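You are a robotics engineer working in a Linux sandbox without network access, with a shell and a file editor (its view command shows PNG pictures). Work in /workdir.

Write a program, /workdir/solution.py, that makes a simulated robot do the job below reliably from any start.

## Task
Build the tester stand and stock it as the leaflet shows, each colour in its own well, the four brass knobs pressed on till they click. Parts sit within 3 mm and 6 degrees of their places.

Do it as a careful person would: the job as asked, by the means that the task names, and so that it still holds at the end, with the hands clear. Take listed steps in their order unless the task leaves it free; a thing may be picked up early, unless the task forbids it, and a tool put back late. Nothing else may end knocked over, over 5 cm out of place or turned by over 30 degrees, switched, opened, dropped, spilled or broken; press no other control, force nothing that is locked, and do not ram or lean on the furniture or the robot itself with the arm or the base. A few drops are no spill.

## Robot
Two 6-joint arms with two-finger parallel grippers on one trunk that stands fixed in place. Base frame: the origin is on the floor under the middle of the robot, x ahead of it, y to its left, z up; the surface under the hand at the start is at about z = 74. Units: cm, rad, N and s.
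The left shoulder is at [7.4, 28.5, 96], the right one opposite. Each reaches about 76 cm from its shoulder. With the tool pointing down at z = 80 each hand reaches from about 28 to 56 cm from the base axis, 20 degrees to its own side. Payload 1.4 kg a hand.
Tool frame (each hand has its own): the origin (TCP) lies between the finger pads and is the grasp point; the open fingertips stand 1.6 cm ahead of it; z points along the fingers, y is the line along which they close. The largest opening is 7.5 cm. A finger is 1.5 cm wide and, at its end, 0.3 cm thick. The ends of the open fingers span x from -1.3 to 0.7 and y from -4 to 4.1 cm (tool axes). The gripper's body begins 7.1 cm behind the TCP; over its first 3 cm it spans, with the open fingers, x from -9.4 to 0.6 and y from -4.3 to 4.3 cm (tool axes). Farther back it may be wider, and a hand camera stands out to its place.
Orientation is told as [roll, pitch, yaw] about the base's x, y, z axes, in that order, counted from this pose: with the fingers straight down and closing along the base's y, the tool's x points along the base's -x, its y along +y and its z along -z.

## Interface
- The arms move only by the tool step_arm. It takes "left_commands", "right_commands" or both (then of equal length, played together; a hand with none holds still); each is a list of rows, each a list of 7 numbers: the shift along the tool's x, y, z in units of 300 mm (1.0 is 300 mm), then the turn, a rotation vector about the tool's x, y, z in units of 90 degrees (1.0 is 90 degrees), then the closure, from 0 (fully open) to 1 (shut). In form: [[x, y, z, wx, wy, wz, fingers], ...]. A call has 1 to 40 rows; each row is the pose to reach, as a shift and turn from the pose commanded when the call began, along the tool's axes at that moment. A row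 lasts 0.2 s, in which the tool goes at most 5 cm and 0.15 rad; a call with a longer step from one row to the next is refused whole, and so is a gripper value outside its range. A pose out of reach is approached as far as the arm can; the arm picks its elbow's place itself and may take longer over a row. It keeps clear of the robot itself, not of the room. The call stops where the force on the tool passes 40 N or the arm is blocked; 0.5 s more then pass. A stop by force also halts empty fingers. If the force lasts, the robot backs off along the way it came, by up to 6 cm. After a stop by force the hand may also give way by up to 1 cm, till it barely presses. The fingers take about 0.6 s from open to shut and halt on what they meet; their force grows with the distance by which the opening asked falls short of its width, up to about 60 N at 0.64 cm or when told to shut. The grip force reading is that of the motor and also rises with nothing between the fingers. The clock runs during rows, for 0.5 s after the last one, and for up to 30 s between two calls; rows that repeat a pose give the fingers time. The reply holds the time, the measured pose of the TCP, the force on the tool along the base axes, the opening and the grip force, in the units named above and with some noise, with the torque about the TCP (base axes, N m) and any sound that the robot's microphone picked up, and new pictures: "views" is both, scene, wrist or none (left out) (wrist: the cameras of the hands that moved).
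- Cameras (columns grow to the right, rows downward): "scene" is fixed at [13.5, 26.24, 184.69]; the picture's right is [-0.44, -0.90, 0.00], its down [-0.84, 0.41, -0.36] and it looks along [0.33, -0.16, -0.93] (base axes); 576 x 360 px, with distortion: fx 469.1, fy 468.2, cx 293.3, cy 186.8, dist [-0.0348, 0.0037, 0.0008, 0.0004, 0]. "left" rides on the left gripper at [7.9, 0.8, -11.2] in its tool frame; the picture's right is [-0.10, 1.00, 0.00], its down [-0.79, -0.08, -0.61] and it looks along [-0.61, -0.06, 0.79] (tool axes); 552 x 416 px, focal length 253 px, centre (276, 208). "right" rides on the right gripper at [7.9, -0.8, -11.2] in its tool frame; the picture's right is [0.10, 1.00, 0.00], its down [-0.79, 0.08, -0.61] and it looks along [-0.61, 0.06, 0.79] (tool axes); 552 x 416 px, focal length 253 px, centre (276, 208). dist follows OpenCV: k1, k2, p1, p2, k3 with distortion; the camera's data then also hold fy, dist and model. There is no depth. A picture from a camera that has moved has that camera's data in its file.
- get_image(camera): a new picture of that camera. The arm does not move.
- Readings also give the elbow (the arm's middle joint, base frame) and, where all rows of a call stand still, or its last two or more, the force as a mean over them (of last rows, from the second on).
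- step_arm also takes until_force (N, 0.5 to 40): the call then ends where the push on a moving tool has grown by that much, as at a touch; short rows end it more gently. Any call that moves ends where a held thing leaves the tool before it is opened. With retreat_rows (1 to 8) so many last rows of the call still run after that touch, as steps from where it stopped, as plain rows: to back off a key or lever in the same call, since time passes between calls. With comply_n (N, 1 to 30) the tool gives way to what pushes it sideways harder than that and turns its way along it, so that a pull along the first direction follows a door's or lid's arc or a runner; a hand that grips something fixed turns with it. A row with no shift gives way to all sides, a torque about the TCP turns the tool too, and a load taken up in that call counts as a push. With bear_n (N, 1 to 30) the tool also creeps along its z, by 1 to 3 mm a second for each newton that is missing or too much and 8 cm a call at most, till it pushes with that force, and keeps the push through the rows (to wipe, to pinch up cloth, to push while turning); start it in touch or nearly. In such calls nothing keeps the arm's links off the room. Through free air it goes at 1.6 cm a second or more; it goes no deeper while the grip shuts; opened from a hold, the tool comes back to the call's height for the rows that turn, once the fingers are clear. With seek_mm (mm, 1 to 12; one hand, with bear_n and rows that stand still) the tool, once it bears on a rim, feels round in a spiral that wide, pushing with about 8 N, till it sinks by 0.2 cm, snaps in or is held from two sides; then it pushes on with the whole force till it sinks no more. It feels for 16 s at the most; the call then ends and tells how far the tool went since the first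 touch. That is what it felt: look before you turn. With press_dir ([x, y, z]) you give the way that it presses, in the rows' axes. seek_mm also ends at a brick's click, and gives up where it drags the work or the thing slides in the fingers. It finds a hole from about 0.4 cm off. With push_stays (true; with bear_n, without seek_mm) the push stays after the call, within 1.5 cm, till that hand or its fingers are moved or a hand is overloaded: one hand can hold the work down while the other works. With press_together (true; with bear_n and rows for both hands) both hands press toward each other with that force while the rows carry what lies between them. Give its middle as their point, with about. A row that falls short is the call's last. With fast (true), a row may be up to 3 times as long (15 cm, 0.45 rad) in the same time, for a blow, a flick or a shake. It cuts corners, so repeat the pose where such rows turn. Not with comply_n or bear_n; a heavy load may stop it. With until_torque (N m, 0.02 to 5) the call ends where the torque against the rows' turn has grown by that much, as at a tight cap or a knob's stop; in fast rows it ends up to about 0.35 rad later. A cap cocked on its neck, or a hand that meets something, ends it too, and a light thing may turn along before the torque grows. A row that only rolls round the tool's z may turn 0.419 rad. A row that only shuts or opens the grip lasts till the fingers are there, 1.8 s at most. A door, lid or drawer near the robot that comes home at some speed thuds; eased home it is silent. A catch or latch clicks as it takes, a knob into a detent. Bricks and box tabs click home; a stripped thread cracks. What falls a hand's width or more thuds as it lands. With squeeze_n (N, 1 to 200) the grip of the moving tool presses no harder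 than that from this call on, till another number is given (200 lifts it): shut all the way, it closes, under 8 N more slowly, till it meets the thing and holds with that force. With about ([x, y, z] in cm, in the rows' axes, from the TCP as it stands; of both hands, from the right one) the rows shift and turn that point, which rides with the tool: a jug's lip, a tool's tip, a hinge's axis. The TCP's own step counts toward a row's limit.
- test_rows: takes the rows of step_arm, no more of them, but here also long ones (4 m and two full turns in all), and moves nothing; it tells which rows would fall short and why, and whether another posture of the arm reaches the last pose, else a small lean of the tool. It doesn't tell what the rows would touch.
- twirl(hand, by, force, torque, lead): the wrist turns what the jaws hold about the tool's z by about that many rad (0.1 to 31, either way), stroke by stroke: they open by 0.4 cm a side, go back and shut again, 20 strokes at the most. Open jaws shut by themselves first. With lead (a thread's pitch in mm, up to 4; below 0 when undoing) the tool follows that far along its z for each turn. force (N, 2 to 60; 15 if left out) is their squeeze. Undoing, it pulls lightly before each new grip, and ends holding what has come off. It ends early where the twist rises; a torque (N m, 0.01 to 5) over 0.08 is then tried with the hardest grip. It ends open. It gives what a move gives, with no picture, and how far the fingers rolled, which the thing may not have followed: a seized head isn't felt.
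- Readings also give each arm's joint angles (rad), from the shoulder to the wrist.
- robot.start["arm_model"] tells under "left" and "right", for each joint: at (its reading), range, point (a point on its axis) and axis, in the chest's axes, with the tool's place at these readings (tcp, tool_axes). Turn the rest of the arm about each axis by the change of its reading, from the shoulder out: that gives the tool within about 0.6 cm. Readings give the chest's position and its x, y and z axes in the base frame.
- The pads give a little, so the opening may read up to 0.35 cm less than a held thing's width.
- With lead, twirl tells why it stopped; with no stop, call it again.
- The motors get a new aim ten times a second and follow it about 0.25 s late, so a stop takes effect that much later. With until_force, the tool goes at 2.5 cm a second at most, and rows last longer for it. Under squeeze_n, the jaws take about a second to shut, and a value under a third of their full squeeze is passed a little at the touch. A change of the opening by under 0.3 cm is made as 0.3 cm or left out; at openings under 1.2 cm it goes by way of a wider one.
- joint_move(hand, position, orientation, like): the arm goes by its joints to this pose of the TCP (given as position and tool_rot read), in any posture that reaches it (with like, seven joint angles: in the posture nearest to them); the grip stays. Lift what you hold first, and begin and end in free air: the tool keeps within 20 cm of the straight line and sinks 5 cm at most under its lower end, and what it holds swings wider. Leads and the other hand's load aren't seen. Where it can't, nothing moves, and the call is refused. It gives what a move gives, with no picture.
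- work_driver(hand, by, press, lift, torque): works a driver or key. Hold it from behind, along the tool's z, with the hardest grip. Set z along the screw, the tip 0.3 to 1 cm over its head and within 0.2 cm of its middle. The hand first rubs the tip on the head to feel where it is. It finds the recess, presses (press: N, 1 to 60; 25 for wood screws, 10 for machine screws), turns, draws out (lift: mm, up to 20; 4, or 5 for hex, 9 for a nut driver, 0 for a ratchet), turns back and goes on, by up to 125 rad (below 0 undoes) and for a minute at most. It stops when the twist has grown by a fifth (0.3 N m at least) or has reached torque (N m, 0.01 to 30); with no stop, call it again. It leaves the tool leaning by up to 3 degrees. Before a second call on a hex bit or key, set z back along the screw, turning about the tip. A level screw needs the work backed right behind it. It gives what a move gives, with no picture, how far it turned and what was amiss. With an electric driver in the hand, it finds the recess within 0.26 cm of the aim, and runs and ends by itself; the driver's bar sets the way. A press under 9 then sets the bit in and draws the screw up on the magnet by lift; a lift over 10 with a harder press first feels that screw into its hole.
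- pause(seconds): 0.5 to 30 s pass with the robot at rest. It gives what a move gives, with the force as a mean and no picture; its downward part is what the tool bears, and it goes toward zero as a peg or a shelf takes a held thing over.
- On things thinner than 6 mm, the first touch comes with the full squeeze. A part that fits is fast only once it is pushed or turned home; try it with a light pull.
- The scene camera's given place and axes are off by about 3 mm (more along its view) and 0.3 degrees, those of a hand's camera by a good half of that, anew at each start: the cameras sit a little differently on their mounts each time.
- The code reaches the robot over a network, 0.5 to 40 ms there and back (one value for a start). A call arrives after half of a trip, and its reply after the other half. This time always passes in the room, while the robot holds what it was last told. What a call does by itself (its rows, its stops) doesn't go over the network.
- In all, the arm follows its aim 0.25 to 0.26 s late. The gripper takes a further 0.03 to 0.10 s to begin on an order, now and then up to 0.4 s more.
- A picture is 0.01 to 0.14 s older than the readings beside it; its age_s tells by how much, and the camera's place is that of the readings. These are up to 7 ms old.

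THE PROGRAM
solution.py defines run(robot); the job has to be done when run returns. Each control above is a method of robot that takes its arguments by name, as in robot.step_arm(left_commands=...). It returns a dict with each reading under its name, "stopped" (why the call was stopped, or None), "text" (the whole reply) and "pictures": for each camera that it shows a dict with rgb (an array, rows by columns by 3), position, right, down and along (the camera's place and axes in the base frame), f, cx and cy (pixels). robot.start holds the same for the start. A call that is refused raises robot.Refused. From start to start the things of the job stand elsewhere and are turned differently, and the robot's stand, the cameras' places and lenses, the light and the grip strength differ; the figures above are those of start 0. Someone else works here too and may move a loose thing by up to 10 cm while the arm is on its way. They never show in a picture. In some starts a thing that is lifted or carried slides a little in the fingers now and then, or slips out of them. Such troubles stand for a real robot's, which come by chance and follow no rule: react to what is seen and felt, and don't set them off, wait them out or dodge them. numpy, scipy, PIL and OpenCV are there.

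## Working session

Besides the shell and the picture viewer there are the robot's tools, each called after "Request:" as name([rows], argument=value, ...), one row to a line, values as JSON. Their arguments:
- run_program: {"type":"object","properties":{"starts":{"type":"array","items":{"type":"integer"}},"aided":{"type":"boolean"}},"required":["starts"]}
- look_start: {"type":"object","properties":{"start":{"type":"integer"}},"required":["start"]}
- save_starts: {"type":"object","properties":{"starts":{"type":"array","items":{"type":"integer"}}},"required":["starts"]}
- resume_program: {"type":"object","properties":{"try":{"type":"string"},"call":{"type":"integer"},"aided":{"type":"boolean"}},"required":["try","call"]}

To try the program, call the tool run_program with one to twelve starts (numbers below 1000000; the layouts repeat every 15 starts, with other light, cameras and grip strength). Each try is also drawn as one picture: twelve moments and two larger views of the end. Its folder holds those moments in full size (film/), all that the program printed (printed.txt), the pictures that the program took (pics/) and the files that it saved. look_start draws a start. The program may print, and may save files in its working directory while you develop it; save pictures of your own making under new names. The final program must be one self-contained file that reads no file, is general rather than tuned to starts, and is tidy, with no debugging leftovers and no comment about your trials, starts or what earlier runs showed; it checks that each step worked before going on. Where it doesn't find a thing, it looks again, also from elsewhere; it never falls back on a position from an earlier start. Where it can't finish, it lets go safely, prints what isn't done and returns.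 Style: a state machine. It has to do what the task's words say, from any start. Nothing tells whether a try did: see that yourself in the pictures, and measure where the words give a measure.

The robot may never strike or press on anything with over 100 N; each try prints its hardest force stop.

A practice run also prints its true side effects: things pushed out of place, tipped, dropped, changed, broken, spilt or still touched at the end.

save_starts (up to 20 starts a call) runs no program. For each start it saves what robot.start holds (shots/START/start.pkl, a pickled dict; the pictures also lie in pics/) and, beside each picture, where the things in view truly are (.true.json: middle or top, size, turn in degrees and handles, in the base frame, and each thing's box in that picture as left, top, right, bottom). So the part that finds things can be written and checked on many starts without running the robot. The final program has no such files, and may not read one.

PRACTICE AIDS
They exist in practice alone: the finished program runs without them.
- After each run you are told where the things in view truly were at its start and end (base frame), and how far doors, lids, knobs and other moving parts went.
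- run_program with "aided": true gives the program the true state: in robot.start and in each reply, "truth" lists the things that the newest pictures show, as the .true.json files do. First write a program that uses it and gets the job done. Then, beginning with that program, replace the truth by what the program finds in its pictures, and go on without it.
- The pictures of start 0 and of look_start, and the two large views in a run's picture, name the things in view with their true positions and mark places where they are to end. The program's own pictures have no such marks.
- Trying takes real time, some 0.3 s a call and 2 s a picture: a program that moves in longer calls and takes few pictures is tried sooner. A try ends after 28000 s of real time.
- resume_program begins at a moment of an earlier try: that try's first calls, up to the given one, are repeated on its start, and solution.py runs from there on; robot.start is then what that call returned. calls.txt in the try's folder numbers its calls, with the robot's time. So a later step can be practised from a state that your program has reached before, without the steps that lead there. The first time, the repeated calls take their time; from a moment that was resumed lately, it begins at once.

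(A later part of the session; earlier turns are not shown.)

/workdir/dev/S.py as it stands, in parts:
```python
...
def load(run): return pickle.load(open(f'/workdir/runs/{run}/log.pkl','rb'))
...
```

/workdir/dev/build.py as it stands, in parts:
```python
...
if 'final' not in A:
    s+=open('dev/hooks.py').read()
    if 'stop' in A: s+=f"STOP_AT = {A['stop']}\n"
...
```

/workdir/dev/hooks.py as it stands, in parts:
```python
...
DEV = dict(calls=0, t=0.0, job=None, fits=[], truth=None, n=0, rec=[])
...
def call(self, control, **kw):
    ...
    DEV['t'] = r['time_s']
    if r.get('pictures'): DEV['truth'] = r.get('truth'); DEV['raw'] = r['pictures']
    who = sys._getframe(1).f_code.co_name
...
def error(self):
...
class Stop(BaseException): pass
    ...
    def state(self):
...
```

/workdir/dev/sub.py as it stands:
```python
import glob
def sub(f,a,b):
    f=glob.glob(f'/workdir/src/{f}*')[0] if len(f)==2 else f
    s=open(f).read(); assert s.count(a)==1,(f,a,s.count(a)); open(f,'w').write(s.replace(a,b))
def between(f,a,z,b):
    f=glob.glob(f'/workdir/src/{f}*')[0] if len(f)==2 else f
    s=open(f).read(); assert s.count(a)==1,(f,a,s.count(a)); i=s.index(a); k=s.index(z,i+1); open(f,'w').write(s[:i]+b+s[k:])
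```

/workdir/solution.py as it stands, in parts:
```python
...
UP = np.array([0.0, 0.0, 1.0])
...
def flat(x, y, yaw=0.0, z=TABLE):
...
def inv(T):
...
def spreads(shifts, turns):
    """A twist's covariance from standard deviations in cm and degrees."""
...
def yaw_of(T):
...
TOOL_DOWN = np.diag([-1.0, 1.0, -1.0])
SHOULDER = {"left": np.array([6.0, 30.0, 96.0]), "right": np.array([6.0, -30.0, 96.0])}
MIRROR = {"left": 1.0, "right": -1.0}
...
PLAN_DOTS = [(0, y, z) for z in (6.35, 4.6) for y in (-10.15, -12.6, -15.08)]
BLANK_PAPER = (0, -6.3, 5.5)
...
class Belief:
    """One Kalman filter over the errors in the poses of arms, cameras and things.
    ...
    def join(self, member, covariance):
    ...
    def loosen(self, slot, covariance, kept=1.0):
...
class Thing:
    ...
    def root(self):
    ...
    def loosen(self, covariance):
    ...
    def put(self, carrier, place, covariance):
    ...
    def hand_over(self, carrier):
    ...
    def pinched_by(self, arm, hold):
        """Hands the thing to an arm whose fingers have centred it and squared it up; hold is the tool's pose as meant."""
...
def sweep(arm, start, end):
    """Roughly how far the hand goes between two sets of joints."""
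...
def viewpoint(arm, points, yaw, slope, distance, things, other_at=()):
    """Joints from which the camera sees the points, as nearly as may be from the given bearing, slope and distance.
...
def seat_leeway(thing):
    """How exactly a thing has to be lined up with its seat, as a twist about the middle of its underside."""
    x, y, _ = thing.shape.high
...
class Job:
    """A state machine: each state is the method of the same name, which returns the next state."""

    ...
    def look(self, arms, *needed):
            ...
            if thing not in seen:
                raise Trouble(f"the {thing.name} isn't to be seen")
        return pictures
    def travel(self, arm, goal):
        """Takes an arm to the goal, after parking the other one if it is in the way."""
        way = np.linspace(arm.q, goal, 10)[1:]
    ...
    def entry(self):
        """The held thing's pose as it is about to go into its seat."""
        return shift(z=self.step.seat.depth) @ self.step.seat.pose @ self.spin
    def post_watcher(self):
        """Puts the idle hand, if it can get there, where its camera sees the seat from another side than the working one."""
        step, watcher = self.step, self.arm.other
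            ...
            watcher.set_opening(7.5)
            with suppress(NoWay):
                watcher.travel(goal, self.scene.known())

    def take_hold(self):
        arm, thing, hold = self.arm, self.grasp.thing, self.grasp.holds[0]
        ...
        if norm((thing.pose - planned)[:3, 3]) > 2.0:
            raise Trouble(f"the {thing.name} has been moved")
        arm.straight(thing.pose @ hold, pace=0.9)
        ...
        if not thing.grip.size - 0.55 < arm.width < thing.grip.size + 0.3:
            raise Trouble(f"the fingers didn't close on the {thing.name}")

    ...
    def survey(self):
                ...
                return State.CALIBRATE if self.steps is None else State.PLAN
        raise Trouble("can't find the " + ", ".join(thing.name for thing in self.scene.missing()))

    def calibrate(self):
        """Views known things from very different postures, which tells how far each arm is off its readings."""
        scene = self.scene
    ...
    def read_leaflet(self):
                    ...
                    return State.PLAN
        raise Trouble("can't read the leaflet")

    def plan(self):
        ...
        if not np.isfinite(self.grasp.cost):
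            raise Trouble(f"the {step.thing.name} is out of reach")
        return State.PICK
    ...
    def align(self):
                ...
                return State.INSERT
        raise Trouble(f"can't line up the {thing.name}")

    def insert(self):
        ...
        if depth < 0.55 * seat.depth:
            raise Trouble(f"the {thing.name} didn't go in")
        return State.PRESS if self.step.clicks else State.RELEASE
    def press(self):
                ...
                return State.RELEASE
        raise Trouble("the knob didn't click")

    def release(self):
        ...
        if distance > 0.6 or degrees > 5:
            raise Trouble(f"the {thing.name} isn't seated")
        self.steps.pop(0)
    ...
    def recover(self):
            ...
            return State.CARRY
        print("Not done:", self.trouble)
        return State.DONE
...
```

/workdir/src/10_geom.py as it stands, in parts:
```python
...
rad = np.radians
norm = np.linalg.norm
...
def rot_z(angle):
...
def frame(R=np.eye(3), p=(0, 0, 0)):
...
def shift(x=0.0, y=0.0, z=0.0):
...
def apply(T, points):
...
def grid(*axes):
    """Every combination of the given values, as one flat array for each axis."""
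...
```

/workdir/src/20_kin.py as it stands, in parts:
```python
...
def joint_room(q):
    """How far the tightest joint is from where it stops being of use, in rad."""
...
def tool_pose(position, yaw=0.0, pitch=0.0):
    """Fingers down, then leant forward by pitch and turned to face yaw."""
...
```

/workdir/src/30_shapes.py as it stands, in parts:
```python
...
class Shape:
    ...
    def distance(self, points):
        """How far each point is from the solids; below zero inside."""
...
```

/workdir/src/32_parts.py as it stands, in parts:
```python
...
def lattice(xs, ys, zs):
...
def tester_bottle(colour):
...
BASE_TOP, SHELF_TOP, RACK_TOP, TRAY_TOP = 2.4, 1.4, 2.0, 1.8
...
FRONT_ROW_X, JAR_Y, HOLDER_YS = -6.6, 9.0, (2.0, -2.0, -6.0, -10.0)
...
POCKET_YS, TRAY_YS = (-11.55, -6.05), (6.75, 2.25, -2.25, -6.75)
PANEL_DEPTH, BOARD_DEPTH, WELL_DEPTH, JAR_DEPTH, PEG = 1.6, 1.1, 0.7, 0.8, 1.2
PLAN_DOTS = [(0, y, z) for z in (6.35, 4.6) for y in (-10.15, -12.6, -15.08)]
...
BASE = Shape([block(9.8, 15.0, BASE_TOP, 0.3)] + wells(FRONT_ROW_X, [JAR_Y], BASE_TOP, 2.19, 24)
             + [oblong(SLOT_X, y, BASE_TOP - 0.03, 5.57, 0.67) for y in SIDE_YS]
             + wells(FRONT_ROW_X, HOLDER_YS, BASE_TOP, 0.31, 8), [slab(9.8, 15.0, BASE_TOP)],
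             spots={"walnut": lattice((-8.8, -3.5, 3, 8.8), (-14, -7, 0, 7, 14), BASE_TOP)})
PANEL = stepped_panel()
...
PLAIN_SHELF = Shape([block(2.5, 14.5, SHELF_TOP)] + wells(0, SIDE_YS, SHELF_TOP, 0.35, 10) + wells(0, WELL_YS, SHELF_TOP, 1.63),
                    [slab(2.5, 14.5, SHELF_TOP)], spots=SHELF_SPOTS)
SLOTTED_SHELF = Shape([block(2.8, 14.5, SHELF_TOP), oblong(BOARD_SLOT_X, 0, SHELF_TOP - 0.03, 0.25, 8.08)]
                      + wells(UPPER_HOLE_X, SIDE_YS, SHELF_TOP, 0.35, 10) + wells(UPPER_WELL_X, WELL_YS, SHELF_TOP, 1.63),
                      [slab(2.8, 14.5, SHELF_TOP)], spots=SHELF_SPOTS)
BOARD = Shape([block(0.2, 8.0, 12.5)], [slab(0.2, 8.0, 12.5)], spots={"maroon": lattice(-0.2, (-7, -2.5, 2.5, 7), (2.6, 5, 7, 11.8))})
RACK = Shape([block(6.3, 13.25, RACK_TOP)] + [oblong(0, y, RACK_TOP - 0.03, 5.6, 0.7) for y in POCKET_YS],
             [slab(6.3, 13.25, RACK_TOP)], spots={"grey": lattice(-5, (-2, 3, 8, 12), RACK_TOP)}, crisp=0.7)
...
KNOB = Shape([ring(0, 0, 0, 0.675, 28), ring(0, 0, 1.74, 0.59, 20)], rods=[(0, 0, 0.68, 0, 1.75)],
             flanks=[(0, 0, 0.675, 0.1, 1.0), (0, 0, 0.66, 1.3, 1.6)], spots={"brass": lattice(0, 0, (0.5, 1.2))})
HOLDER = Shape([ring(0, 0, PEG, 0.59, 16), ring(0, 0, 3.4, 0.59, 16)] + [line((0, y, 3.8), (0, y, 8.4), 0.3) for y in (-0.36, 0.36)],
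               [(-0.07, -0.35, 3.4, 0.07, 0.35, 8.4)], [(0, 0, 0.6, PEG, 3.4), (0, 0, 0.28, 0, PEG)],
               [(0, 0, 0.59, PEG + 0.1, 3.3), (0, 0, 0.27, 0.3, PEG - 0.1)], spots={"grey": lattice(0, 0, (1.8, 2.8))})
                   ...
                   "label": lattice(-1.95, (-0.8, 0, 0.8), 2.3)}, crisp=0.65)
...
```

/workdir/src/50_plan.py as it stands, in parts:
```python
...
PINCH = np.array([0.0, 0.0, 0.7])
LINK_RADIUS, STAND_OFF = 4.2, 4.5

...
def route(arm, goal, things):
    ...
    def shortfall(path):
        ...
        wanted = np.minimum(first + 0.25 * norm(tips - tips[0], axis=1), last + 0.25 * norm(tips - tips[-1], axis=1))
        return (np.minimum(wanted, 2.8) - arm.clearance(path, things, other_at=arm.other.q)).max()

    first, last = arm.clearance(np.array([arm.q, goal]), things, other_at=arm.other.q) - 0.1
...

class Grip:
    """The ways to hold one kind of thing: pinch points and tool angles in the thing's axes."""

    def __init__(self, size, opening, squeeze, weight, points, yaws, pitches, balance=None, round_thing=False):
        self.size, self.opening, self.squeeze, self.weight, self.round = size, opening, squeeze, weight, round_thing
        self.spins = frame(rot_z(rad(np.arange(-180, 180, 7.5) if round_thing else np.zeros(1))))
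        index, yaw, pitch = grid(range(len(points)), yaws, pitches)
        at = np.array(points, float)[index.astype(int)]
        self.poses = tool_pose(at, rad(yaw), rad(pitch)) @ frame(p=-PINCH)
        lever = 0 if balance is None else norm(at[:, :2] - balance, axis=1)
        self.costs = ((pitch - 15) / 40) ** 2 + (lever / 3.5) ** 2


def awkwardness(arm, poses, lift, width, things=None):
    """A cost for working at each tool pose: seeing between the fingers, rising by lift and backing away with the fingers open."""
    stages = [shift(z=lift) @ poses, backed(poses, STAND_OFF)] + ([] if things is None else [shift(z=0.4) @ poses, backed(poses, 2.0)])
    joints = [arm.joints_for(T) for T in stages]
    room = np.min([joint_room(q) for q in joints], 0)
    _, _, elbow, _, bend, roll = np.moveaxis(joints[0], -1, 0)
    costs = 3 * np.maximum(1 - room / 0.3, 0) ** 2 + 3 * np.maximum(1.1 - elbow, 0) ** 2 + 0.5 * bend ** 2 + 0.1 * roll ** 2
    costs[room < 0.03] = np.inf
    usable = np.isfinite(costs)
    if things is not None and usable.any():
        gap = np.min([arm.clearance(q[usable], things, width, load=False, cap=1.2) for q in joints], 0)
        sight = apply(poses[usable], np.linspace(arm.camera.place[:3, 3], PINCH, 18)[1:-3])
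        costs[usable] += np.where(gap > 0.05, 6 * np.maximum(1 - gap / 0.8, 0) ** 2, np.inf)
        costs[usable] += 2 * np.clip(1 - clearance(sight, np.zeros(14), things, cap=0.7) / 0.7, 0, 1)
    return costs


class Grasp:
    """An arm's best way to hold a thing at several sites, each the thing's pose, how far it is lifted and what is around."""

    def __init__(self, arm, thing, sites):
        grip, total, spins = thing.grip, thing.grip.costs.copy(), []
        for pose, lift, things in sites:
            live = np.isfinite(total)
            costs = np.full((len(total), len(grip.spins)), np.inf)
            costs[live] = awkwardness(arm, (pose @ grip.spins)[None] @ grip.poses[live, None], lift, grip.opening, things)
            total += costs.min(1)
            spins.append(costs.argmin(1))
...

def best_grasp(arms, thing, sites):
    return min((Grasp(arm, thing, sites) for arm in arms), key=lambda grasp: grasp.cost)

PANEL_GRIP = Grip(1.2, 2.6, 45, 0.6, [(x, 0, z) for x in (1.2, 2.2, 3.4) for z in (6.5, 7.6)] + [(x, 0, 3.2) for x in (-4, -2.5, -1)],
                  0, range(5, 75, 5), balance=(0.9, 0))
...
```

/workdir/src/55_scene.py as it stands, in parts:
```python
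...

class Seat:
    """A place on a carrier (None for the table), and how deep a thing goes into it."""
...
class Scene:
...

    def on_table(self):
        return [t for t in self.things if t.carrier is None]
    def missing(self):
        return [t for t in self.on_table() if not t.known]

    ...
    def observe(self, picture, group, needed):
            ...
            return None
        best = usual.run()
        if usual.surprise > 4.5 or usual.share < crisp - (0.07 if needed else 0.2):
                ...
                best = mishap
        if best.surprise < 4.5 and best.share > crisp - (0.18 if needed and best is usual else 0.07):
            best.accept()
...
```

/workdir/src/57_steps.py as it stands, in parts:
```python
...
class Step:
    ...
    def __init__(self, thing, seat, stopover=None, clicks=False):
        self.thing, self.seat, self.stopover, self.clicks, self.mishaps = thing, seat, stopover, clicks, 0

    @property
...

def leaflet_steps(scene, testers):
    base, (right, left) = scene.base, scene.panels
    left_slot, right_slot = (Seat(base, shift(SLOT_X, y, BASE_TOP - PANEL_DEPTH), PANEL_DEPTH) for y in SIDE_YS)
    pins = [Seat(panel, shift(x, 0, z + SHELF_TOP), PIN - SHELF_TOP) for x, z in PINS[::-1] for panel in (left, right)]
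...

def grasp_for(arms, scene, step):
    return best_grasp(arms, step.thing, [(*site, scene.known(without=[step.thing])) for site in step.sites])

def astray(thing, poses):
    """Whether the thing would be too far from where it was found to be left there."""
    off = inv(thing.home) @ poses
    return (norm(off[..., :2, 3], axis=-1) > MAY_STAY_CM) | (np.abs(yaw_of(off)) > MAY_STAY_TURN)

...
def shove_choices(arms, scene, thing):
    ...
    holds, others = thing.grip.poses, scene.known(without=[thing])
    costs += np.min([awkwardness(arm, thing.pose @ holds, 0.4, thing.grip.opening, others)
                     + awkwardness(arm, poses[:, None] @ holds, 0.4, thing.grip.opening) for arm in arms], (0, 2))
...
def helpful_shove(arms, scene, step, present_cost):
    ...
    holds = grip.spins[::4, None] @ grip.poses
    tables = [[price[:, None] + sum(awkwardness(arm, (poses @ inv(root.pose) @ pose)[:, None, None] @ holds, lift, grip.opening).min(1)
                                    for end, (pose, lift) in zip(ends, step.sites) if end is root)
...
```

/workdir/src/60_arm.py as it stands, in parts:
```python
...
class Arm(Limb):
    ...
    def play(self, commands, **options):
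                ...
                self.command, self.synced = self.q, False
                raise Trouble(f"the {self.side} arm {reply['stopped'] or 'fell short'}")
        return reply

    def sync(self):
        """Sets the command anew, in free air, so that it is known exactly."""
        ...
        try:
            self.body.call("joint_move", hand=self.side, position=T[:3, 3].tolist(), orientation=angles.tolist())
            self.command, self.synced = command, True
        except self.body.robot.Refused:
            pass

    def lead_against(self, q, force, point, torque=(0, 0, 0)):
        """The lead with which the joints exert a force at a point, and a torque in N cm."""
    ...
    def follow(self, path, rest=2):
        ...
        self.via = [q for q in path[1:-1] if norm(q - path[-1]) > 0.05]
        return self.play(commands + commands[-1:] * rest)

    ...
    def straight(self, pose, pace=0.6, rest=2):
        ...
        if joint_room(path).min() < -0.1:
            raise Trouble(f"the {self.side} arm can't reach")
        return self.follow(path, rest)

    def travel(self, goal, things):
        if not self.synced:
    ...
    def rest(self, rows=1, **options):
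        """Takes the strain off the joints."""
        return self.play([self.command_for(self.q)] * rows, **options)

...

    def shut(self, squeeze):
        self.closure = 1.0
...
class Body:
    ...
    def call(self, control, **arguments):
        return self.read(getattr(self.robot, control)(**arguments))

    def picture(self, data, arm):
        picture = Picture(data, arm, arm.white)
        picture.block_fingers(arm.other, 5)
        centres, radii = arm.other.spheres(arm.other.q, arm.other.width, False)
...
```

```bash
cd /workdir; python3 - <<'E'
import sys; sys.path.insert(0,'dev')
from sub import *
sub('32','PEG = 1.6, 1.1, 0.7, 0.8, 1.2','PEG = 1.6, 1.1, 0.9, 0.8, 1.2')
sub('50','LINK_RADIUS, STAND_OFF = 4.2, 4.5','LINK_RADIUS = 4.2')
between('50','class Grip:','def best_grasp','''class Grip:
    """The ways to hold one kind of thing: pinch points and tool angles in the thing's axes.

    size is its width between the pads, and stand_off how far the open hand backs away to be clear of it.
    """

    def __init__(self, shape, points, yaws, pitches, size, opening, squeeze, weight=0, stand_off=4.5, balance=None, round_thing=False):
        self.size, self.opening, self.squeeze, self.weight, self.stand_off = size, opening, squeeze, weight, stand_off
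        self.round = round_thing
        self.spins = frame(rot_z(rad(np.arange(-180, 180, 7.5) if round_thing else np.zeros(1))))
        index, yaw, pitch = grid(range(len(points)), yaws, pitches)
        at = np.array(points, float)[index.astype(int)]
        poses = tool_pose(at, rad(yaw), rad(pitch)) @ frame(p=-PINCH)
        lever = 0 if balance is None else norm(at[:, :2] - balance, axis=1)
        costs = ((pitch - 15) / 40) ** 2 + (lever / 3.5) ** 2
        free = [(shape.distance(centres) - BODY_SPHERES[:, 3]).min() > 1 for centres in apply(poses, BODY_SPHERES[:, :3])]
        self.poses, self.costs = poses[free], costs[free]


def awkwardness(arm, poses, lift, grip, things=None):
    """A cost for working at each tool pose: seeing between the fingers, rising by lift and backing away with the fingers open."""
    stages = [shift(z=lift) @ poses, backed(poses, grip.stand_off)]
    if things is not None:
        stages += [shift(z=0.4) @ poses, backed(poses, 2.0)]
    joints = [arm.joints_for(T) for T in stages]
    room = np.min([joint_room(q) for q in joints], 0)
    _, _, elbow, _, bend, roll = np.moveaxis(joints[0], -1, 0)
    costs = 3 * np.maximum(1 - room / 0.3, 0) ** 2 + 3 * np.maximum(1.1 - elbow, 0) ** 2 + 0.5 * bend ** 2 + 0.1 * roll ** 2
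    costs[room < 0.03] = np.inf
    usable = np.isfinite(costs)
    if things is not None and usable.any():
        gap = np.min([arm.clearance(q[usable], things, grip.opening, load=False, cap=1.2) for q in joints], 0)
        sight = apply(poses[usable], np.linspace(arm.camera.place[:3, 3], PINCH, 18)[1:-3])
        costs[usable] += np.where(gap > 0.05, 6 * np.maximum(1 - gap / 0.8, 0) ** 2, np.inf)
        costs[usable] += 2 * np.clip(1 - clearance(sight, np.zeros(14), things, cap=0.7) / 0.7, 0, 1)
    return costs


class Grasp:
    """An arm's best way to hold a thing at several sites, each the thing's pose, how far it is lifted and what is around."""

    def __init__(self, arm, thing, sites):
        grip, total, spins = thing.grip, thing.grip.costs.copy(), []
        for pose, lift, things in sites:
            live = np.isfinite(total)
            costs = np.full((len(total), len(grip.spins)), np.inf)
            costs[live] = awkwardness(arm, (pose @ grip.spins)[None] @ grip.poses[live, None], lift, grip, things)
            total += costs.min(1)
            spins.append(costs.argmin(1))
        best = total.argmin()
        self.arm, self.thing, self.cost = arm, thing, total[best]
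        self.holds = [grip.spins[spin[best]] @ grip.poses[best] for spin in spins]


''')
s=open('src/50_plan.py').read(); i=s.index('PANEL_GRIP = ')
s=s[:i]+'''PANEL_GRIP = Grip(PANEL, [*lattice((1.2, 2.2, 3.4), 0, (6.5, 7.6)), *lattice((-4, -2.5, -1), 0, 3.2)], 0, range(5, 75, 5),
                  size=1.2, opening=2.6, squeeze=45, weight=0.6, stand_off=5.5, balance=(0.9, 0))
PLAIN_GRIP = Grip(PLAIN_SHELF, lattice(0, (-2, 0, 2, 4), 1.3), (-90, 90), range(-35, 50, 5),
                  size=5.0, opening=6.8, squeeze=50, weight=1.2, balance=(0, 0))
SLOTTED_GRIP = Grip(SLOTTED_SHELF, lattice(0, (-2, 0, 2, 4), 1.3), (-90, 90), range(-35, 50, 5),
                    size=5.6, opening=7.4, squeeze=50, weight=1.3, balance=(0, 0))
BOARD_GRIP = Grip(BOARD, lattice(0, (0, 2, 3.5, 5, 6.3), (10.5, 9)), -90, range(10, 90, 5),
                  size=0.4, opening=3.6, squeeze=60, weight=0.5, stand_off=5.5, balance=(0, 0))
KNOB_GRIP = Grip(KNOB, [(0, 0, 1.3)], 0, range(10, 60, 5), size=1.36, opening=3.0, squeeze=45, weight=0.1, round_thing=True)
HOLDER_GRIP = Grip(HOLDER, [(0, 0, 2.6)], range(-60, 61, 10), range(10, 60, 5), size=1.2, opening=2.6, squeeze=25, weight=0.1, stand_off=6.5)
TESTER_GRIP = Grip(tester_bottle("red"), [(0, 0, 7.3)], 0, range(10, 65, 5), size=1.7, opening=3.8, squeeze=30, weight=0.5, round_thing=True)
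JAR_GRIP = Grip(JAR, [(0, 0, 3.4)], 0, range(10, 60, 5), size=4.15, opening=6.2, squeeze=30, weight=0.7, round_thing=True)
BASE_GRIP = Grip(BASE, [(FRONT_ROW_X, 13.05, BASE_TOP + 0.4)], 0, range(5, 55, 5), size=3.95, opening=5.4, squeeze=60)
RACK_GRIP = Grip(RACK, lattice((-4.0, -2.0), np.mean(POCKET_YS), RACK_TOP + 0.1), 0, range(10, 58, 3), size=4.1, opening=5.2, squeeze=60)
'''
open('src/50_plan.py','w').write(s)
sub('50','''        return (np.minimum(wanted, 2.8) - arm.clearance(path, things, other_at=arm.other.q)).max()
''','''        gaps = arm.clearance(path, things, other_at=arm.other.q)
        return (np.minimum(wanted, 2.8) - gaps).max() if gaps.min() > min(first, last, 0.7) - 0.1 else np.inf
''')
s=open('src/57_steps.py').read(); s=s.replace('thing.grip.opening','thing.grip').replace('lift, grip.opening)','lift, grip)'); open('src/57_steps.py','w').write(s)
between('55','        best = usual.run()','        if best.surprise < 4.5','''        best, held = usual.run(), isinstance(group[0].carrier, Limb)
        if held or usual.surprise > 4.5 or usual.share < crisp - (0.07 if needed else 0.2):
            mishap.run()
            if usual.surprise > 4.5 or mishap.share > max(usual.share + (0.07 if held else 0.15), crisp - 0.07):
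                best = mishap
''')
sub('60','''    def shut(self, squeeze):''','''    def holds(self, thing):
        return self.closure == 1 and thing.grip.size - 0.55 < self.width + min(0, 0.6 - thing.grip.size) < thing.grip.size + 0.3

    def shut(self, squeeze):''')
E
grep -n "STAND_OFF" src/*.py; python3 - <<'E'
import pickle,glob,collections
W=collections.defaultdict(list)
for f in glob.glob('/workdir/runs/02[0-7]*/rec.pkl'):
    for r in pickle.load(open(f,'rb')):
        if r['who']=='shut.rest':
            s='left' if 'left_commands' in r['kw'] else 'right'; W[r['kw']['squeeze_n']].append(r['r'][s+'_width'])
for k,v in W.items(): print(k,sorted(set(v)))
E
```

```text
src/90_job.py:94:        planned = self.arm.joints_for(np.array([backed(hold, STAND_OFF), hold]))
src/90_job.py:105:        self.travel(arm, arm.joints_for(backed(planned @ hold, STAND_OFF)))
src/90_job.py:123:        arm.straight(backed(arm.pose, STAND_OFF), pace=0.9)
45 [1.12, 1.14, 1.15, 1.28, 1.31]
50 [4.93, 4.95, 5.54]
60 [0.32, 4.06]
30 [1.63, 1.66, 4.19]
25 [1.12, 1.15]
```

```bash
cd /workdir; python3 - <<'E'
import sys; sys.path.insert(0,'dev')
from sub import *
sub('60','''        return self.closure == 1 and thing.grip.size - 0.55 < self.width + min(0, 0.6 - thing.grip.size) < thing.grip.size + 0.3''','''        return self.closure == 1 and abs(self.width - thing.grip.size) < 0.28''')
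sub('60','''        try:
            self.body.call("joint_move", hand=self.side, position=T[:3, 3].tolist(), orientation=angles.tolist())
            self.command, self.synced = command, True
        except self.body.robot.Refused:
            pass
''','''        with suppress(NoWay):
            reply = self.body.call("joint_move", hand=self.side, position=T[:3, 3].tolist(), orientation=angles.tolist())
            self.command, self.synced = (self.q, False) if reply["stopped"] else (command, True)
''')
sub('60','''        return self.read(getattr(self.robot, control)(**arguments))
''','''        try:
            return self.read(getattr(self.robot, control)(**arguments))
        except self.robot.Refused as refusal:
            raise NoWay(f"{control} was refused: {refusal}") from None
''')
sub('60','''            raise Trouble(f"the {self.side} arm can't reach")''','''            raise NoWay(f"the {self.side} arm can't reach")''')
sub('60','''                raise Trouble(f"the {self.side} arm {reply['stopped'] or 'fell short'}")
        return reply
''','''                raise Trouble(f"the {self.side} arm {reply['stopped'] or 'fell short'}")
            if self.load and not self.holds(self.load):
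                raise Trouble(f"the {self.load.name} has slipped out")
''')
s=open('src/60_arm.py').read()
s=s.replace('        return self.play(commands + commands[-1:] * rest)','        self.play(commands + commands[-1:] * rest)').replace('        return self.follow(path, rest)','        self.follow(path, rest)').replace('        return self.play([self.command_for(self.q)] * rows, **options)','        self.play([self.command_for(self.q)] * rows, **options)')
open('src/60_arm.py','w').write(s)
sub('60','''    def travel(self, goal, things):''','''    def withdraw(self, distance):
        """Backs the hand away, as nearly along its way out as the arm reaches."""
        inward = (SHOULDER[self.side] - self.pose[:3, 3]) * (1, 1, 0)
        poses = frame(p=np.outer((0, 0.2, 0.4, 0.7), distance * inward / norm(inward))) @ backed(self.pose, distance)
        self.straight(poses[np.minimum(joint_room(self.joints_for(poses)), 0).argmax()], pace=0.9)

    def travel(self, goal, things):''')
sub('57','''        self.thing, self.seat, self.stopover, self.clicks, self.mishaps = thing, seat, stopover, clicks, 0
''','''        self.thing, self.seat, self.stopover, self.clicks = thing, seat, stopover, clicks
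''')
sub('57','''def grasp_for(''','''def shove_back(arms, scene, thing):
    """The easiest shove that takes a thing back near to where it was found; or None."""
    shoves = [Shove(arms, scene, thing, pose) for pose in slide(thing.pose, thing.home, np.linspace(0.2, 1, 9))
              if not astray(thing, pose, 0.8) and scene.room_around(thing, pose[None])[0] > 0.3]
    return min((shove for shove in shoves if np.isfinite(shove.grasp.cost)), key=lambda shove: shove.grasp.cost, default=None)


def grasp_for(''')
sub('57','''def astray(thing, poses):''','''def astray(thing, poses, share=1.0):''')
sub('57','''> MAY_STAY_CM) | (np.abs(yaw_of(off)) > MAY_STAY_TURN)''','''> share * MAY_STAY_CM) | (np.abs(yaw_of(off)) > share * MAY_STAY_TURN)''')
s=open('src/57_steps.py').read(); i=s.index('def shove_back'); k=s.index('def grasp_for'); b=s[i:k]; s=s[:i]+s[k:]+'\n\n'+b.rstrip()+'\n'; open('src/57_steps.py','w').write(s)
E
cat > src/90_job.py <<'E'


# ---------------------------------------------------------------- the job

VIEWS = [(29, 30, 101, 0, 12), (42, 30, 98, 0, 28), (34, 10, 98, -15, 20), (30, 42, 100, 25, 25), (24, 14, 102, -40, 8)]
PARKS = [VIEWS[0], VIEWS[3], (22, 52, 102, 50, 20)]
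GRASP_LEEWAY = np.r_[0.2, 0.13, 0.16, rad([1.5, 3.0, 1.5])]
HOVER, MOST_MISHAPS = 0.7, 6


class State(Enum):
    SURVEY = auto()
    CALIBRATE = auto()
    READ_LEAFLET = auto()
    PLAN = auto()
    SHOVE = auto()
    PICK = auto()
    CARRY = auto()
    ALIGN = auto()
    INSERT = auto()
    PRESS = auto()
    RELEASE = auto()
    RECOVER = auto()
    SEARCH = auto()
    GIVE_UP = auto()
    INSPECT = auto()
    FINISH = auto()
    DONE = auto()


def view_joints(arm, view):
    x, y, z, yaw, pitch = view
    return arm.joints_for(tool_pose((x, MIRROR[arm.side] * y, z), MIRROR[arm.side] * rad(yaw), rad(pitch)))


def seat_leeway(thing):
    """How exactly a thing has to be lined up with its seat, as a twist about the middle of its underside."""
    x, y, _ = thing.shape.high
    return np.r_[0.07, 0.07, 0.02, np.minimum([0.12 / y, 0.12 / x], rad(1.5)), rad(10) if thing.grip.round else min(0.05 / max(x, y), rad(2))]


class Job:
    """A state machine: each state is the method of the same name, which returns the next state."""

    def __init__(self, robot):
        self.belief = Belief()
        self.body, self.scene = Body(robot, self.belief), Scene(self.belief)
        self.arms, self.state = self.body.arms, State.SURVEY
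        self.steps = self.step = self.grasp = self.shoving = self.spin = self.trouble = None
        self.done, self.undone, self.mishaps, self.inspections = [], [], 0, 0

    def run(self):
        while self.state is not State.DONE:
            try:
                self.state = getattr(self, self.state.name.lower())()
            except Trouble as trouble:
                self.trouble, self.mishaps = trouble, self.mishaps + 1
                self.state = State.RECOVER if self.mishaps <= MOST_MISHAPS else State.GIVE_UP

    # ---- helpers

    @property
    def arm(self):
        return self.grasp.arm

    def look(self, arms, *needed):
        """Each needed thing has to be seen or, if it is hidden, held or resting on something that is seen."""
        pictures = self.body.pictures(*arms)
        verdicts = [self.scene.study(picture, needed) for picture in pictures]
        for thing in needed:
            own, roots = ([verdict.get(t) for verdict in verdicts] for t in (thing, thing.root))
            if not any(own) and (False in own or not any(roots) and thing.carrier not in self.arms):
                raise Trouble(f"the {thing.name} isn't to be seen")
        return pictures

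    def travel(self, arm, goal):
        """Takes an arm to the goal, after parking the other one if it is in the way."""
        way = np.linspace(arm.q, goal, 10)[1:]
        if arm.gap_to_other(way, arm.other.q).min() > 1.5:
            with suppress(NoWay):
                return arm.travel(goal, self.scene.known())
        posts = [view_joints(arm.other, view) for view in PARKS]
        arm.other.travel(max(posts, key=lambda post: min(arm.gap_to_other(way, post).min(), 5)), self.scene.known())
        return arm.travel(goal, self.scene.known())

    def view(self, arm, points, bearing, slope, distance, *needed):
        """Takes a picture of the points from about the given side; None if the arm can't get there."""
        goal = viewpoint(arm, points, bearing, slope, distance, self.scene.known())
        if goal is None:
            return None
        arm.set_opening(7.5)
        try:
            self.travel(arm, goal)
        except NoWay:
            return None
        return self.look([arm], *needed)[0]

    def entry(self, offset=(0, 0, 0)):
        """The held thing's pose as it is about to go into its seat."""
        return self.step.seat.pose @ frame(p=offset + self.step.seat.depth * UP) @ self.spin

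    def post_watcher(self):
        """Puts the idle hand, if it can get there, where its camera sees the seat from another side than the working one."""
        step, watcher = self.step, self.arm.other
        hold = step.seat.pose @ self.spin @ inv(step.thing.place)
        x, y, _ = step.thing.shape.high
        points = apply(step.seat.pose, lattice((-x, x), (-y, y), step.seat.depth + 0.3))
        bearing = yaw_of(hold[:3, :3] @ TOOL_DOWN)
        bearing = max(bearing + rad(80), -0.3) if watcher.side == "right" else min(bearing - rad(80), 0.3)
        if abs(bearing) > rad(100):
            bearing = 0.0
        planned = self.arm.joints_for(np.array([backed(hold, step.thing.grip.stand_off), hold]))
        goal = viewpoint(watcher, points, bearing, 35, 23, self.scene.known(), planned)
        if goal is not None and sweep(watcher, watcher.q, goal) > 1:
            watcher.set_opening(7.5)
            with suppress(NoWay):
                watcher.travel(goal, self.scene.known())

    def take_hold(self):
        arm, thing, hold = self.arm, self.grasp.thing, self.grasp.holds[0]
        planned, pinch = thing.pose, frame(p=PINCH)
        arm.set_opening(thing.grip.opening)
        self.travel(arm, arm.joints_for(backed(planned @ hold, thing.grip.stand_off)))
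        self.look([arm], thing)
        if norm((thing.pose - planned)[:3, 3]) > 2.0:
            raise Trouble(f"the {thing.name} has been moved")
        if np.isinf(awkwardness(arm, (thing.pose @ hold)[None], 0, thing.grip, self.scene.known(without=[thing]))[0]):
            raise Trouble(f"no room to grasp the {thing.name}")
        arm.straight(backed(thing.pose @ hold, 0.4), pace=0.9)
        for _ in range(2):
            arm.aim(pinch, thing.pose @ hold @ pinch, GRASP_LEEWAY)
            self.look([arm], thing)
            if arm.miss(pinch, thing.pose @ hold @ pinch, GRASP_LEEWAY, 0) < 2:
                break
        arm.shut(thing.grip.squeeze)
        if not arm.holds(thing):
            raise Trouble(f"the fingers didn't close on the {thing.name}")

    def let_go(self):
        arm, grip = self.arm, self.grasp.thing.grip
        arm.load = None
        arm.rest()
        arm.set_opening(grip.opening)
        arm.rest(3)
        arm.withdraw(grip.stand_off)

    # ---- states

    def survey(self):
        for view in VIEWS:
            arms = [arm for arm in self.arms if arm.clearance(view_joints(arm, view)[None], self.scene.known())[0] > 2.5]
            for arm in arms:
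                arm.set_opening(7.5)
                self.travel(arm, view_joints(arm, view))
            for picture in self.look(arms):
                for thing in self.scene.missing():
                    self.scene.find(picture, thing)
            if not self.scene.missing() and view is not VIEWS[0]:
                return State.CALIBRATE if self.steps is None else State.PLAN
        raise Trouble("can't find the " + ", ".join(thing.name for thing in self.scene.missing()))

    def calibrate(self):
        """Views known things from very different postures, which tells how far each arm is off its readings."""
        scene = self.scene
        for arm, outer in zip(self.arms, (scene.rack, scene.tray)):
            for thing, bearing, slope in ((outer, 10, 20), (scene.base, -10, 68), (scene.base, -50, 30)):
                self.view(arm, apply(thing.pose, [(-3, 6 * MIRROR[arm.side], 3)]), rad(bearing) * MIRROR[arm.side], slope, 26)
            self.travel(arm, view_joints(arm, VIEWS[0]))
        return State.READ_LEAFLET

    def read_leaflet(self):
        scene = self.scene
        for distance, slope in ((22, 25), (25, 35), (21, 15), (30, 30)):
            dots = apply(scene.leaflet.pose @ shift(-0.2), [*PLAN_DOTS, BLANK_PAPER])
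            picture = self.view(self.body.right if dots[0, 1] < 0 else self.body.left, dots, yaw_of(scene.easel.pose), slope, distance)
            testers = picture and (scene.read_plan(picture) or scene.find(picture, scene.easel) and scene.read_plan(picture))
            if testers:
                self.steps, self.mishaps = leaflet_steps(scene, testers), 0
                return State.PLAN
        raise Trouble("can't read the leaflet")

    def plan(self):
        self.step = self.grasp = None
        if not self.steps:
            self.shoving = shove_back(self.arms, self.scene, self.scene.rack) if astray(self.scene.rack, self.scene.rack.pose) else None
            return State.SHOVE if self.shoving else State.INSPECT
        step = self.step = self.steps[0]
        grasp = grasp_for(self.arms, self.scene, step)
        if grasp.cost > EASY_ENOUGH:
            if step.stopover:
                self.steps.insert(0, Step(step.thing, step.stopover))
                step.stopover = None
                return State.PLAN
            self.shoving = helpful_shove(self.arms, self.scene, step, grasp.cost)
            if self.shoving:
                return State.SHOVE
        if np.isinf(grasp.cost):
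            raise Trouble(f"the {step.thing.name} is out of reach")
        self.grasp = grasp
        return State.PICK

    def shove(self):
        self.grasp, thing = self.shoving.grasp, self.shoving.thing
        self.take_hold()
        arm, start = self.arm, thing.pose
        hold = inv(start) @ arm.pose
        length = sweep(arm, arm.q, arm.joints_for(self.shoving.pose @ hold))
        try:
            arm.drag(slide(start, self.shoving.pose, np.r_[np.linspace(0, 1, int(length / 1.5) + 3)[1:], 1, 1]) @ hold)
        finally:
            thing.put(None, on_table(arm.pose @ inv(hold)), sliding(0.6, 3))
        self.let_go()
        self.look([arm], thing)
        return State.PLAN

    def pick(self):
        self.take_hold()
        arm, thing = self.arm, self.step.thing
        lift = self.step.sites[0][1]
        self.origin = thing.seat or Seat(None, thing.pose)
        thing.pinched_by(arm, self.grasp.holds[0])
        arm.load, self.body.clicked = thing, False
        arm.straight(shift(z=lift + 0.5) @ arm.pose, pace=0.4, rest=1)
        self.look([arm], thing)
        return State.CARRY

    def carry(self):
        arm, thing, seat = self.arm, self.step.thing, self.step.seat
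        holds = seat.pose @ thing.grip.spins @ inv(thing.place)
        self.spin = thing.grip.spins[awkwardness(arm, holds, seat.depth + LIFT, thing.grip, self.scene.known()).argmin()]
        self.travel(arm, arm.joints_for(backed(self.entry(seat.way_in) @ inv(thing.place), 4.0)))
        self.post_watcher()
        planned = seat.pose
        self.look(self.arms, thing, *seat.guides)
        if norm((seat.pose - planned)[:3, 3]) > 1.5:
            raise Trouble(f"the place for the {thing.name} has been moved")
        arm.straight(self.entry(seat.way_in + HOVER * UP) @ inv(thing.place), pace=0.8, rest=1)
        if seat.way_in.any():
            arm.straight(self.entry(0.15 * seat.way_in + HOVER * UP) @ inv(thing.place))
        return State.ALIGN

    def align(self):
        arm, thing = self.arm, self.step.thing
        leeway = seat_leeway(thing)
        for good_enough in (1.3, 1.5, 1.8, 2.1, 2.5, 3.0):
            arm.aim(thing.place, self.entry(), leeway, HOVER)
            self.look(self.arms, thing, *self.step.seat.guides)
            if arm.miss(thing.place, self.entry(), leeway, HOVER) < good_enough:
                return State.INSERT
        raise Trouble(f"can't line up the {thing.name}")

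    def insert(self):
        arm, step, thing = self.arm, self.step, self.step.thing
        landing, _ = arm.nearest(thing.place, self.entry(), seat_leeway(thing), [1])
        arm.sink(landing, step.seat.depth)
        arm.rest()
        thing.loosen(thing.slip(0.08, 1.5))
        self.look(self.arms, thing, *step.seat.guides)
        if step.error()[0] > 0.15 + 0.35 * step.seat.depth + 0.2 * step.clicks:
            raise Trouble(f"the {thing.name} didn't go in")
        return State.PRESS if step.clicks else State.RELEASE

    def press(self):
        arm, point = self.arm, self.step.thing.pose[:3, 3]
        goal = arm.joints_for(shift(z=-0.3) @ arm.pose)
        for force in range(6, 28, 2):
            arm.push(goal, force, point)
            if self.body.clicked:
                arm.push(goal, 3, point)
                return State.RELEASE
        raise Trouble("the knob didn't click")

    def release(self):
        step, thing = self.step, self.step.thing
        thing.hand_over(step.seat.carrier)
        thing.seat = step.seat
        thing.loosen(spreads(0.1, 1.0))
        self.let_go()
        self.look(self.arms, thing, *step.seat.guides)
        if not step.clicks and not step.seated():
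            raise Trouble(f"the {thing.name} isn't seated")
        self.done.append(self.steps.pop(0))
        self.mishaps = 0
        return State.PLAN

    def recover(self):
        """Gets the hand clear, with its load if that is still held."""
        if self.grasp:
            arm, thing = self.arm, self.grasp.thing
            if arm.load and self.step.clicks and self.body.clicked:
                return State.RELEASE
            if arm.load and arm.holds(thing):
                arm.rest()
                arm.straight(shift(z=1.5) @ arm.pose)
                self.look(self.arms, thing)
                return State.CARRY
            if arm.load:
                thing.put(None, None, spreads(0, 0))
            if arm.closure == 1 or arm.clearance(arm.q[None], self.scene.known())[0] < 1:
                self.let_go()
        self.grasp = None
        return State.SEARCH if self.step else State.SURVEY

    def search(self):
        """Looks for the step's thing and for its seat, from several sides if need be."""
        for thing in (self.step.thing, self.step.seat.carrier):
            for bearing, slope in ((0, 55), (35, 45), (-35, 45)) if thing.known else ():
                middle = apply(thing.pose, [thing.shape.middle])
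                arm = self.body.left if middle[0, 1] + bearing / -5 > 0 else self.body.right
                with suppress(Trouble):
                    if self.view(arm, middle, rad(bearing), slope, 30, thing):
                        break
            else:
                thing.root.put(None, None, spreads(0, 0))
        return State.SURVEY if self.scene.missing() else State.PLAN

    def give_up(self):
        print("Not done:", self.trouble)
        return State.DONE

    def inspect(self):
        return State.FINISH

    def finish(self):
        for arm in self.arms:
            self.travel(arm, view_joints(arm, VIEWS[0]))
        return State.DONE


def run(robot):
    Job(robot).run()
E
python3 - <<'E'
import sys; sys.path.insert(0,'dev')
from sub import *
sub('55','''class Seat:''','''def on_table(pose):
    return flat(*pose[:2, 3], yaw_of(pose))


class Seat:''')
s=open('src/55_scene.py').read().replace('def on_table(self)','def roots(self)').replace('self.on_table()','self.roots()'); open('src/55_scene.py','w').write(s)
sub('57','''

def leaflet_steps''','''
    def seated(self):
        distance, degrees = self.error()
        return distance < 0.4 and degrees < 5


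def leaflet_steps''')
sub('dev/hooks.py','''    if r.get('pictures'): DEV['truth']''','''    if r.get('pictures') and not DEV['truth'] is r.get('truth'): DEV['truth']''') if 0 else None
E
cat tmp/dry.py | head -30; python3 dev/build.py; python3 -m pyflakes solution.py 2>&1 | head
```

```text
# runs the survey + leaflet on recorded pictures to look for false finds
exec(open('dev/S.py').read())
import json
def replay(s):
    L=load(f'007_start{s}'); B=Belief(); arms={k:Limb(B,k) for k in('left','right')}; sc=Scene(B); white={}; P=pickle.load(open(f'tmp/lay{s}.pkl','rb')); out=[]
    for l in L[:8]:
        for a in arms.values(): a.read(l['r'])
        for side in('left','right'):
            d=l['r'].get('pictures',{}).get(side)
            if d is None: continue
            pic=Picture(d,arms[side],white.get(side)); white[side]=pic.white
            sc.study(pic)
            for t in sc.missing(): sc.find(pic,t)
            if l['tag']=='leaflet':
                r=sc.read_plan(pic); out.append(r and ''.join(t.name[:2] for t in r))
        out.append(len(sc.missing()))
    print(s,out,[(t.name,t.pose[:2,3]) for t,p in zip(sc.things,P) if t.known and norm(t.pose[:2,3]-p[:2,3])>1.5],flush=True)
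for s in map(int,sys.argv[1:]): t0=time.time(); replay(s); print(round(time.time()-t0))
2067 lines
python3.13: No module named pyflakes
```

Request:
run_program(starts=[0,1,6,8], aided=true)

```text
start 0: the program ran to its end; ended at 1514 s after 770 calls; force stops 0; side effects: blotter is still touched; picture: runs/028_start0/film.png
truly, at the start (base frame, cm): tester stand base middle [49.2, 1.0, 75.2], turned -96.0 degrees; stepped side panel middle [67.6, 29.9, 80.2], turned -75.0 degrees; stepped side panel middle [69.1, 24.6, 80.2], turned -75.0 degrees; plain shelf middle [32.0, 34.4, 74.7], turned -88.0 degrees; slotted shelf middle [52.0, 38.5, 74.7], turned -90.0 degrees; name board middle [63.4, 39.4, 80.6], turned -75.0 degrees; pink tester middle [46.4, -25.6, 78.1], turned 110.0 degrees; purple tester middle [37.1, -19.7, 78.1], turned -57.0 degrees; red tester middle [45.3, -32.1, 78.1], turned 172.0 degrees; green tester middle [37.8, -32.4, 78.1], turned 36.0 degrees; orange tester middle [48.3, -19.7, 78.1], turned 53.0 degrees; blue tester middle [36.7, -25.5, 78.1], turned -30.0 degrees; blotter holder middle [58.7, -21.5, 78.8], turned -91.0 degrees; blotter holder middle [58.6, -26.0, 78.8], turned -91.0 degrees; blotter holder middle [58.6, -30.5, 78.8], turned -91.0 degrees; blotter holder middle [58.5, -35.0, 78.8], turned -91.0 degrees
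truly, at the end (base frame, cm): tester stand base middle [46.1, 2.8, 75.2], turned -94.0 degrees; stepped side panel middle [50.0, 15.1, 80.4], turned -94.0 degrees; stepped side panel middle [48.2, -9.8, 80.4], turned -94.0 degrees; plain shelf middle [46.2, 2.8, 80.1], turned -94.0 degrees; slotted shelf middle [51.8, 2.4, 84.5], turned -94.0 degrees; name board middle [54.2, 2.3, 90.3], turned -94.0 degrees; pink tester middle [46.7, 9.8, 84.0], turned 146.0 degrees; purple tester middle [46.2, 2.8, 84.0], turned -59.0 degrees; red tester middle [45.7, -4.2, 84.0], turned -158.0 degrees; green tester middle [51.5, 9.5, 88.4], turned -8.0 degrees; orange tester middle [51.1, 2.5, 88.4], turned 50.0 degrees; blue tester middle [50.6, -4.5, 88.4], turned -75.0 degrees; blotter holder middle [39.6, 5.2, 79.4], turned -94.0 degrees; blotter holder middle [39.4, 1.3, 79.4], turned -94.0 degrees; blotter holder middle [39.1, -2.7, 79.4], turned -93.0 degrees; blotter holder middle [40.0, -6.5, 80.6], turned -93.0 degrees
Not done: the blotter holder didn't go in

start 1: the program ran to its end; ended at 1369 s after 722 calls; force stops 0; side effects: none; picture: runs/028_start1/film.png
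truly, at the start (base frame, cm): tester stand base middle [49.9, -9.6, 75.2], turned -90.0 degrees; stepped side panel middle [62.5, 21.3, 80.2], turned -102.0 degrees; stepped side panel middle [61.4, 15.9, 80.2], turned -102.0 degrees; plain shelf middle [33.6, 26.1, 74.7], turned -63.0 degrees; slotted shelf middle [49.3, 24.5, 74.7], turned -86.0 degrees; name board middle [63.1, 31.6, 80.6], turned -102.0 degrees; pink tester middle [47.2, -36.9, 78.1], turned 98.0 degrees; purple tester middle [36.3, -21.9, 78.1], turned -87.0 degrees; red tester middle [49.5, -45.6, 78.1], turned 176.0 degrees; green tester middle [32.5, -34.5, 78.1], turned 31.0 degrees; orange tester middle [34.0, -28.7, 78.1], turned 46.0 degrees; blue tester middle [27.1, -23.9, 78.1], turned -60.0 degrees; blotter holder middle [61.9, -33.2, 78.8], turned -100.0 degrees; blotter holder middle [61.2, -37.6, 78.8], turned -100.0 degrees; blotter holder middle [60.4, -42.0, 78.8], turned -100.0 degrees; blotter holder middle [59.6, -46.5, 78.8], turned -100.0 degrees
truly, at the end (base frame, cm): tester stand base middle [48.1, -9.4, 75.2], turned -80.0 degrees; stepped side panel middle [48.8, 3.4, 80.4], turned -80.0 degrees; stepped side panel middle [53.3, -21.2, 80.4], turned -80.0 degrees; plain shelf middle [48.2, -9.4, 80.1], turned -80.0 degrees; slotted shelf middle [53.8, -8.3, 84.5], turned -80.0 degrees; name board middle [56.1, -7.9, 90.3], turned -80.0 degrees; pink tester middle [46.9, -2.5, 84.0], turned 138.0 degrees; purple tester middle [48.1, -9.4, 84.0], turned -79.0 degrees; red tester middle [49.4, -16.3, 84.0], turned -150.0 degrees; green tester middle [51.8, -1.6, 88.4], turned 137.0 degrees; orange tester middle [53.1, -8.5, 88.4], turned 2.0 degrees; blue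 tester middle [54.3, -15.4, 88.4], turned -150.0 degrees; blotter holder middle [41.2, -8.6, 79.4], turned -79.0 degrees; blotter holder middle [42.0, -12.6, 79.4], turned -80.0 degrees; blotter holder middle [42.7, -16.5, 79.4], turned -80.0 degrees; blotter holder middle [43.4, -20.4, 79.4], turned -80.0 degrees

start 6: the program ran to its end; ended at 386 s after 183 calls; force stops 6, the hardest at 40 N; side effects: tester low is still touched; picture: runs/028_start6/film.png
truly, at the start (base frame, cm): tester stand base middle [45.4, -2.8, 75.2], turned -91.0 degrees; stepped side panel middle [64.0, 20.0, 80.2], turned -91.0 degrees; stepped side panel middle [63.9, 14.5, 80.2], turned -91.0 degrees; plain shelf middle [35.9, 31.2, 74.7], turned -100.0 degrees; slotted shelf middle [51.8, 34.0, 74.7], turned -87.0 degrees; name board middle [62.6, 30.3, 80.6], turned -91.0 degrees; pink tester middle [47.0, -29.7, 78.1], turned 108.0 degrees; purple tester middle [33.3, -22.3, 78.1], turned -101.0 degrees; red tester middle [45.7, -38.5, 78.1], turned 172.0 degrees; green tester middle [33.6, -38.2, 78.1], turned -11.0 degrees; orange tester middle [40.7, -24.4, 78.1], turned 84.0 degrees; blue tester middle [40.0, -30.4, 78.1], turned -36.0 degrees; blotter holder middle [58.2, -26.8, 78.8], turned -79.0 degrees; blotter holder middle [59.0, -31.3, 78.8], turned -79.0 degrees; blotter holder middle [59.9, -35.7, 78.8], turned -79.0 degrees; blotter holder middle [60.8, -40.1, 78.8], turned -79.0 degrees
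truly, at the end (base frame, cm): tester stand base middle [45.5, -2.9, 75.2], turned -91.0 degrees; stepped side panel middle [48.7, 9.6, 80.4], turned -91.0 degrees; stepped side panel middle [48.3, -15.4, 80.4], turned -91.0 degrees; plain shelf middle [45.6, -5.0, 84.3], turned -91.0 degrees; slotted shelf middle [51.8, 34.0, 74.7], turned -87.0 degrees; name board middle [62.4, 30.3, 80.7], turned -91.0 degrees; pink tester middle [47.0, -29.7, 78.1], turned 108.0 degrees; purple tester middle [33.3, -22.3, 78.1], turned -101.0 degrees; red tester middle [45.7, -38.5, 78.1], turned 172.0 degrees; green tester middle [33.6, -38.2, 78.1], turned -11.0 degrees; orange tester middle [40.7, -24.4, 78.1], turned 84.0 degrees; blue tester middle [40.0, -30.4, 78.1], turned -36.0 degrees; blotter holder middle [58.2, -26.8, 78.8], turned -79.0 degrees; blotter holder middle [59.0, -31.3, 78.8], turned -79.0 degrees; blotter holder middle [59.9, -35.7, 78.8], turned -79.0 degrees; blotter holder middle [60.8, -40.1, 78.8], turned -79.0 degrees
Not done: the left arm stopped in row 1 (left hand): the force on the tool passed its limit at 40 N (the readings are from after the stop); the commanded pose is now the measured one

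start 8: the program ran to its end; ended at 1391 s after 655 calls; force stops 0; side effects: tester high is still touched; picture: runs/028_start8/film.png
truly, at the start (base frame, cm): tester stand base middle [47.0, -8.1, 75.2], turned -87.0 degrees; stepped side panel middle [65.0, 20.3, 80.2], turned -77.0 degrees; stepped side panel middle [66.3, 14.9, 80.2], turned -77.0 degrees; plain shelf middle [34.5, 26.2, 74.7], turned -99.0 degrees; slotted shelf middle [48.3, 27.9, 74.7], turned -91.0 degrees; name board middle [61.3, 30.0, 80.6], turned -77.0 degrees; pink tester middle [48.9, -35.4, 78.1], turned 99.0 degrees; purple tester middle [32.1, -23.4, 78.1], turned -58.0 degrees; red tester middle [48.7, -41.5, 78.1], turned -162.0 degrees; green tester middle [28.0, -32.1, 78.1], turned 39.0 degrees; orange tester middle [41.7, -28.1, 78.1], turned 82.0 degrees; blue tester middle [39.5, -35.4, 78.1], turned -34.0 degrees; blotter holder middle [62.3, -29.3, 78.8], turned -85.0 degrees; blotter holder middle [62.6, -33.8, 78.8], turned -85.0 degrees; blotter holder middle [63.0, -38.2, 78.8], turned -85.0 degrees; blotter holder middle [63.4, -42.7, 78.8], turned -85.0 degrees
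truly, at the end (base frame, cm): tester stand base middle [51.2, -8.3, 75.2], turned -59.0 degrees; stepped side panel middle [47.2, 4.0, 80.4], turned -58.0 degrees; stepped side panel middle [60.3, -17.4, 80.4], turned -59.0 degrees; plain shelf middle [51.3, -8.3, 80.1], turned -59.0 degrees; slotted shelf middle [56.7, -5.5, 87.0], turned -58.0 degrees; name board middle [61.3, 30.0, 80.6], turned -77.0 degrees; pink tester middle [48.9, -35.4, 78.1], turned 99.0 degrees; purple tester middle [32.1, -23.4, 78.1], turned -58.0 degrees; red tester middle [48.7, -41.5, 78.1], turned -162.0 degrees; green tester middle [28.0, -32.1, 78.1], turned 39.0 degrees; orange tester middle [41.7, -28.1, 78.1], turned 82.0 degrees; blue tester middle [39.5, -35.4, 78.1], turned -34.0 degrees; blotter holder middle [62.6, -33.8, 78.8], turned -85.0 degrees; blotter holder middle [63.0, -38.2, 78.8], turned -85.0 degrees; blotter holder middle [63.4, -42.7, 78.8], turned -85.0 degrees; coffee bean jar middle [32.3, -47.7, 76.4], turned -119.0 degrees
Not done: can't line up the slotted shelf
```

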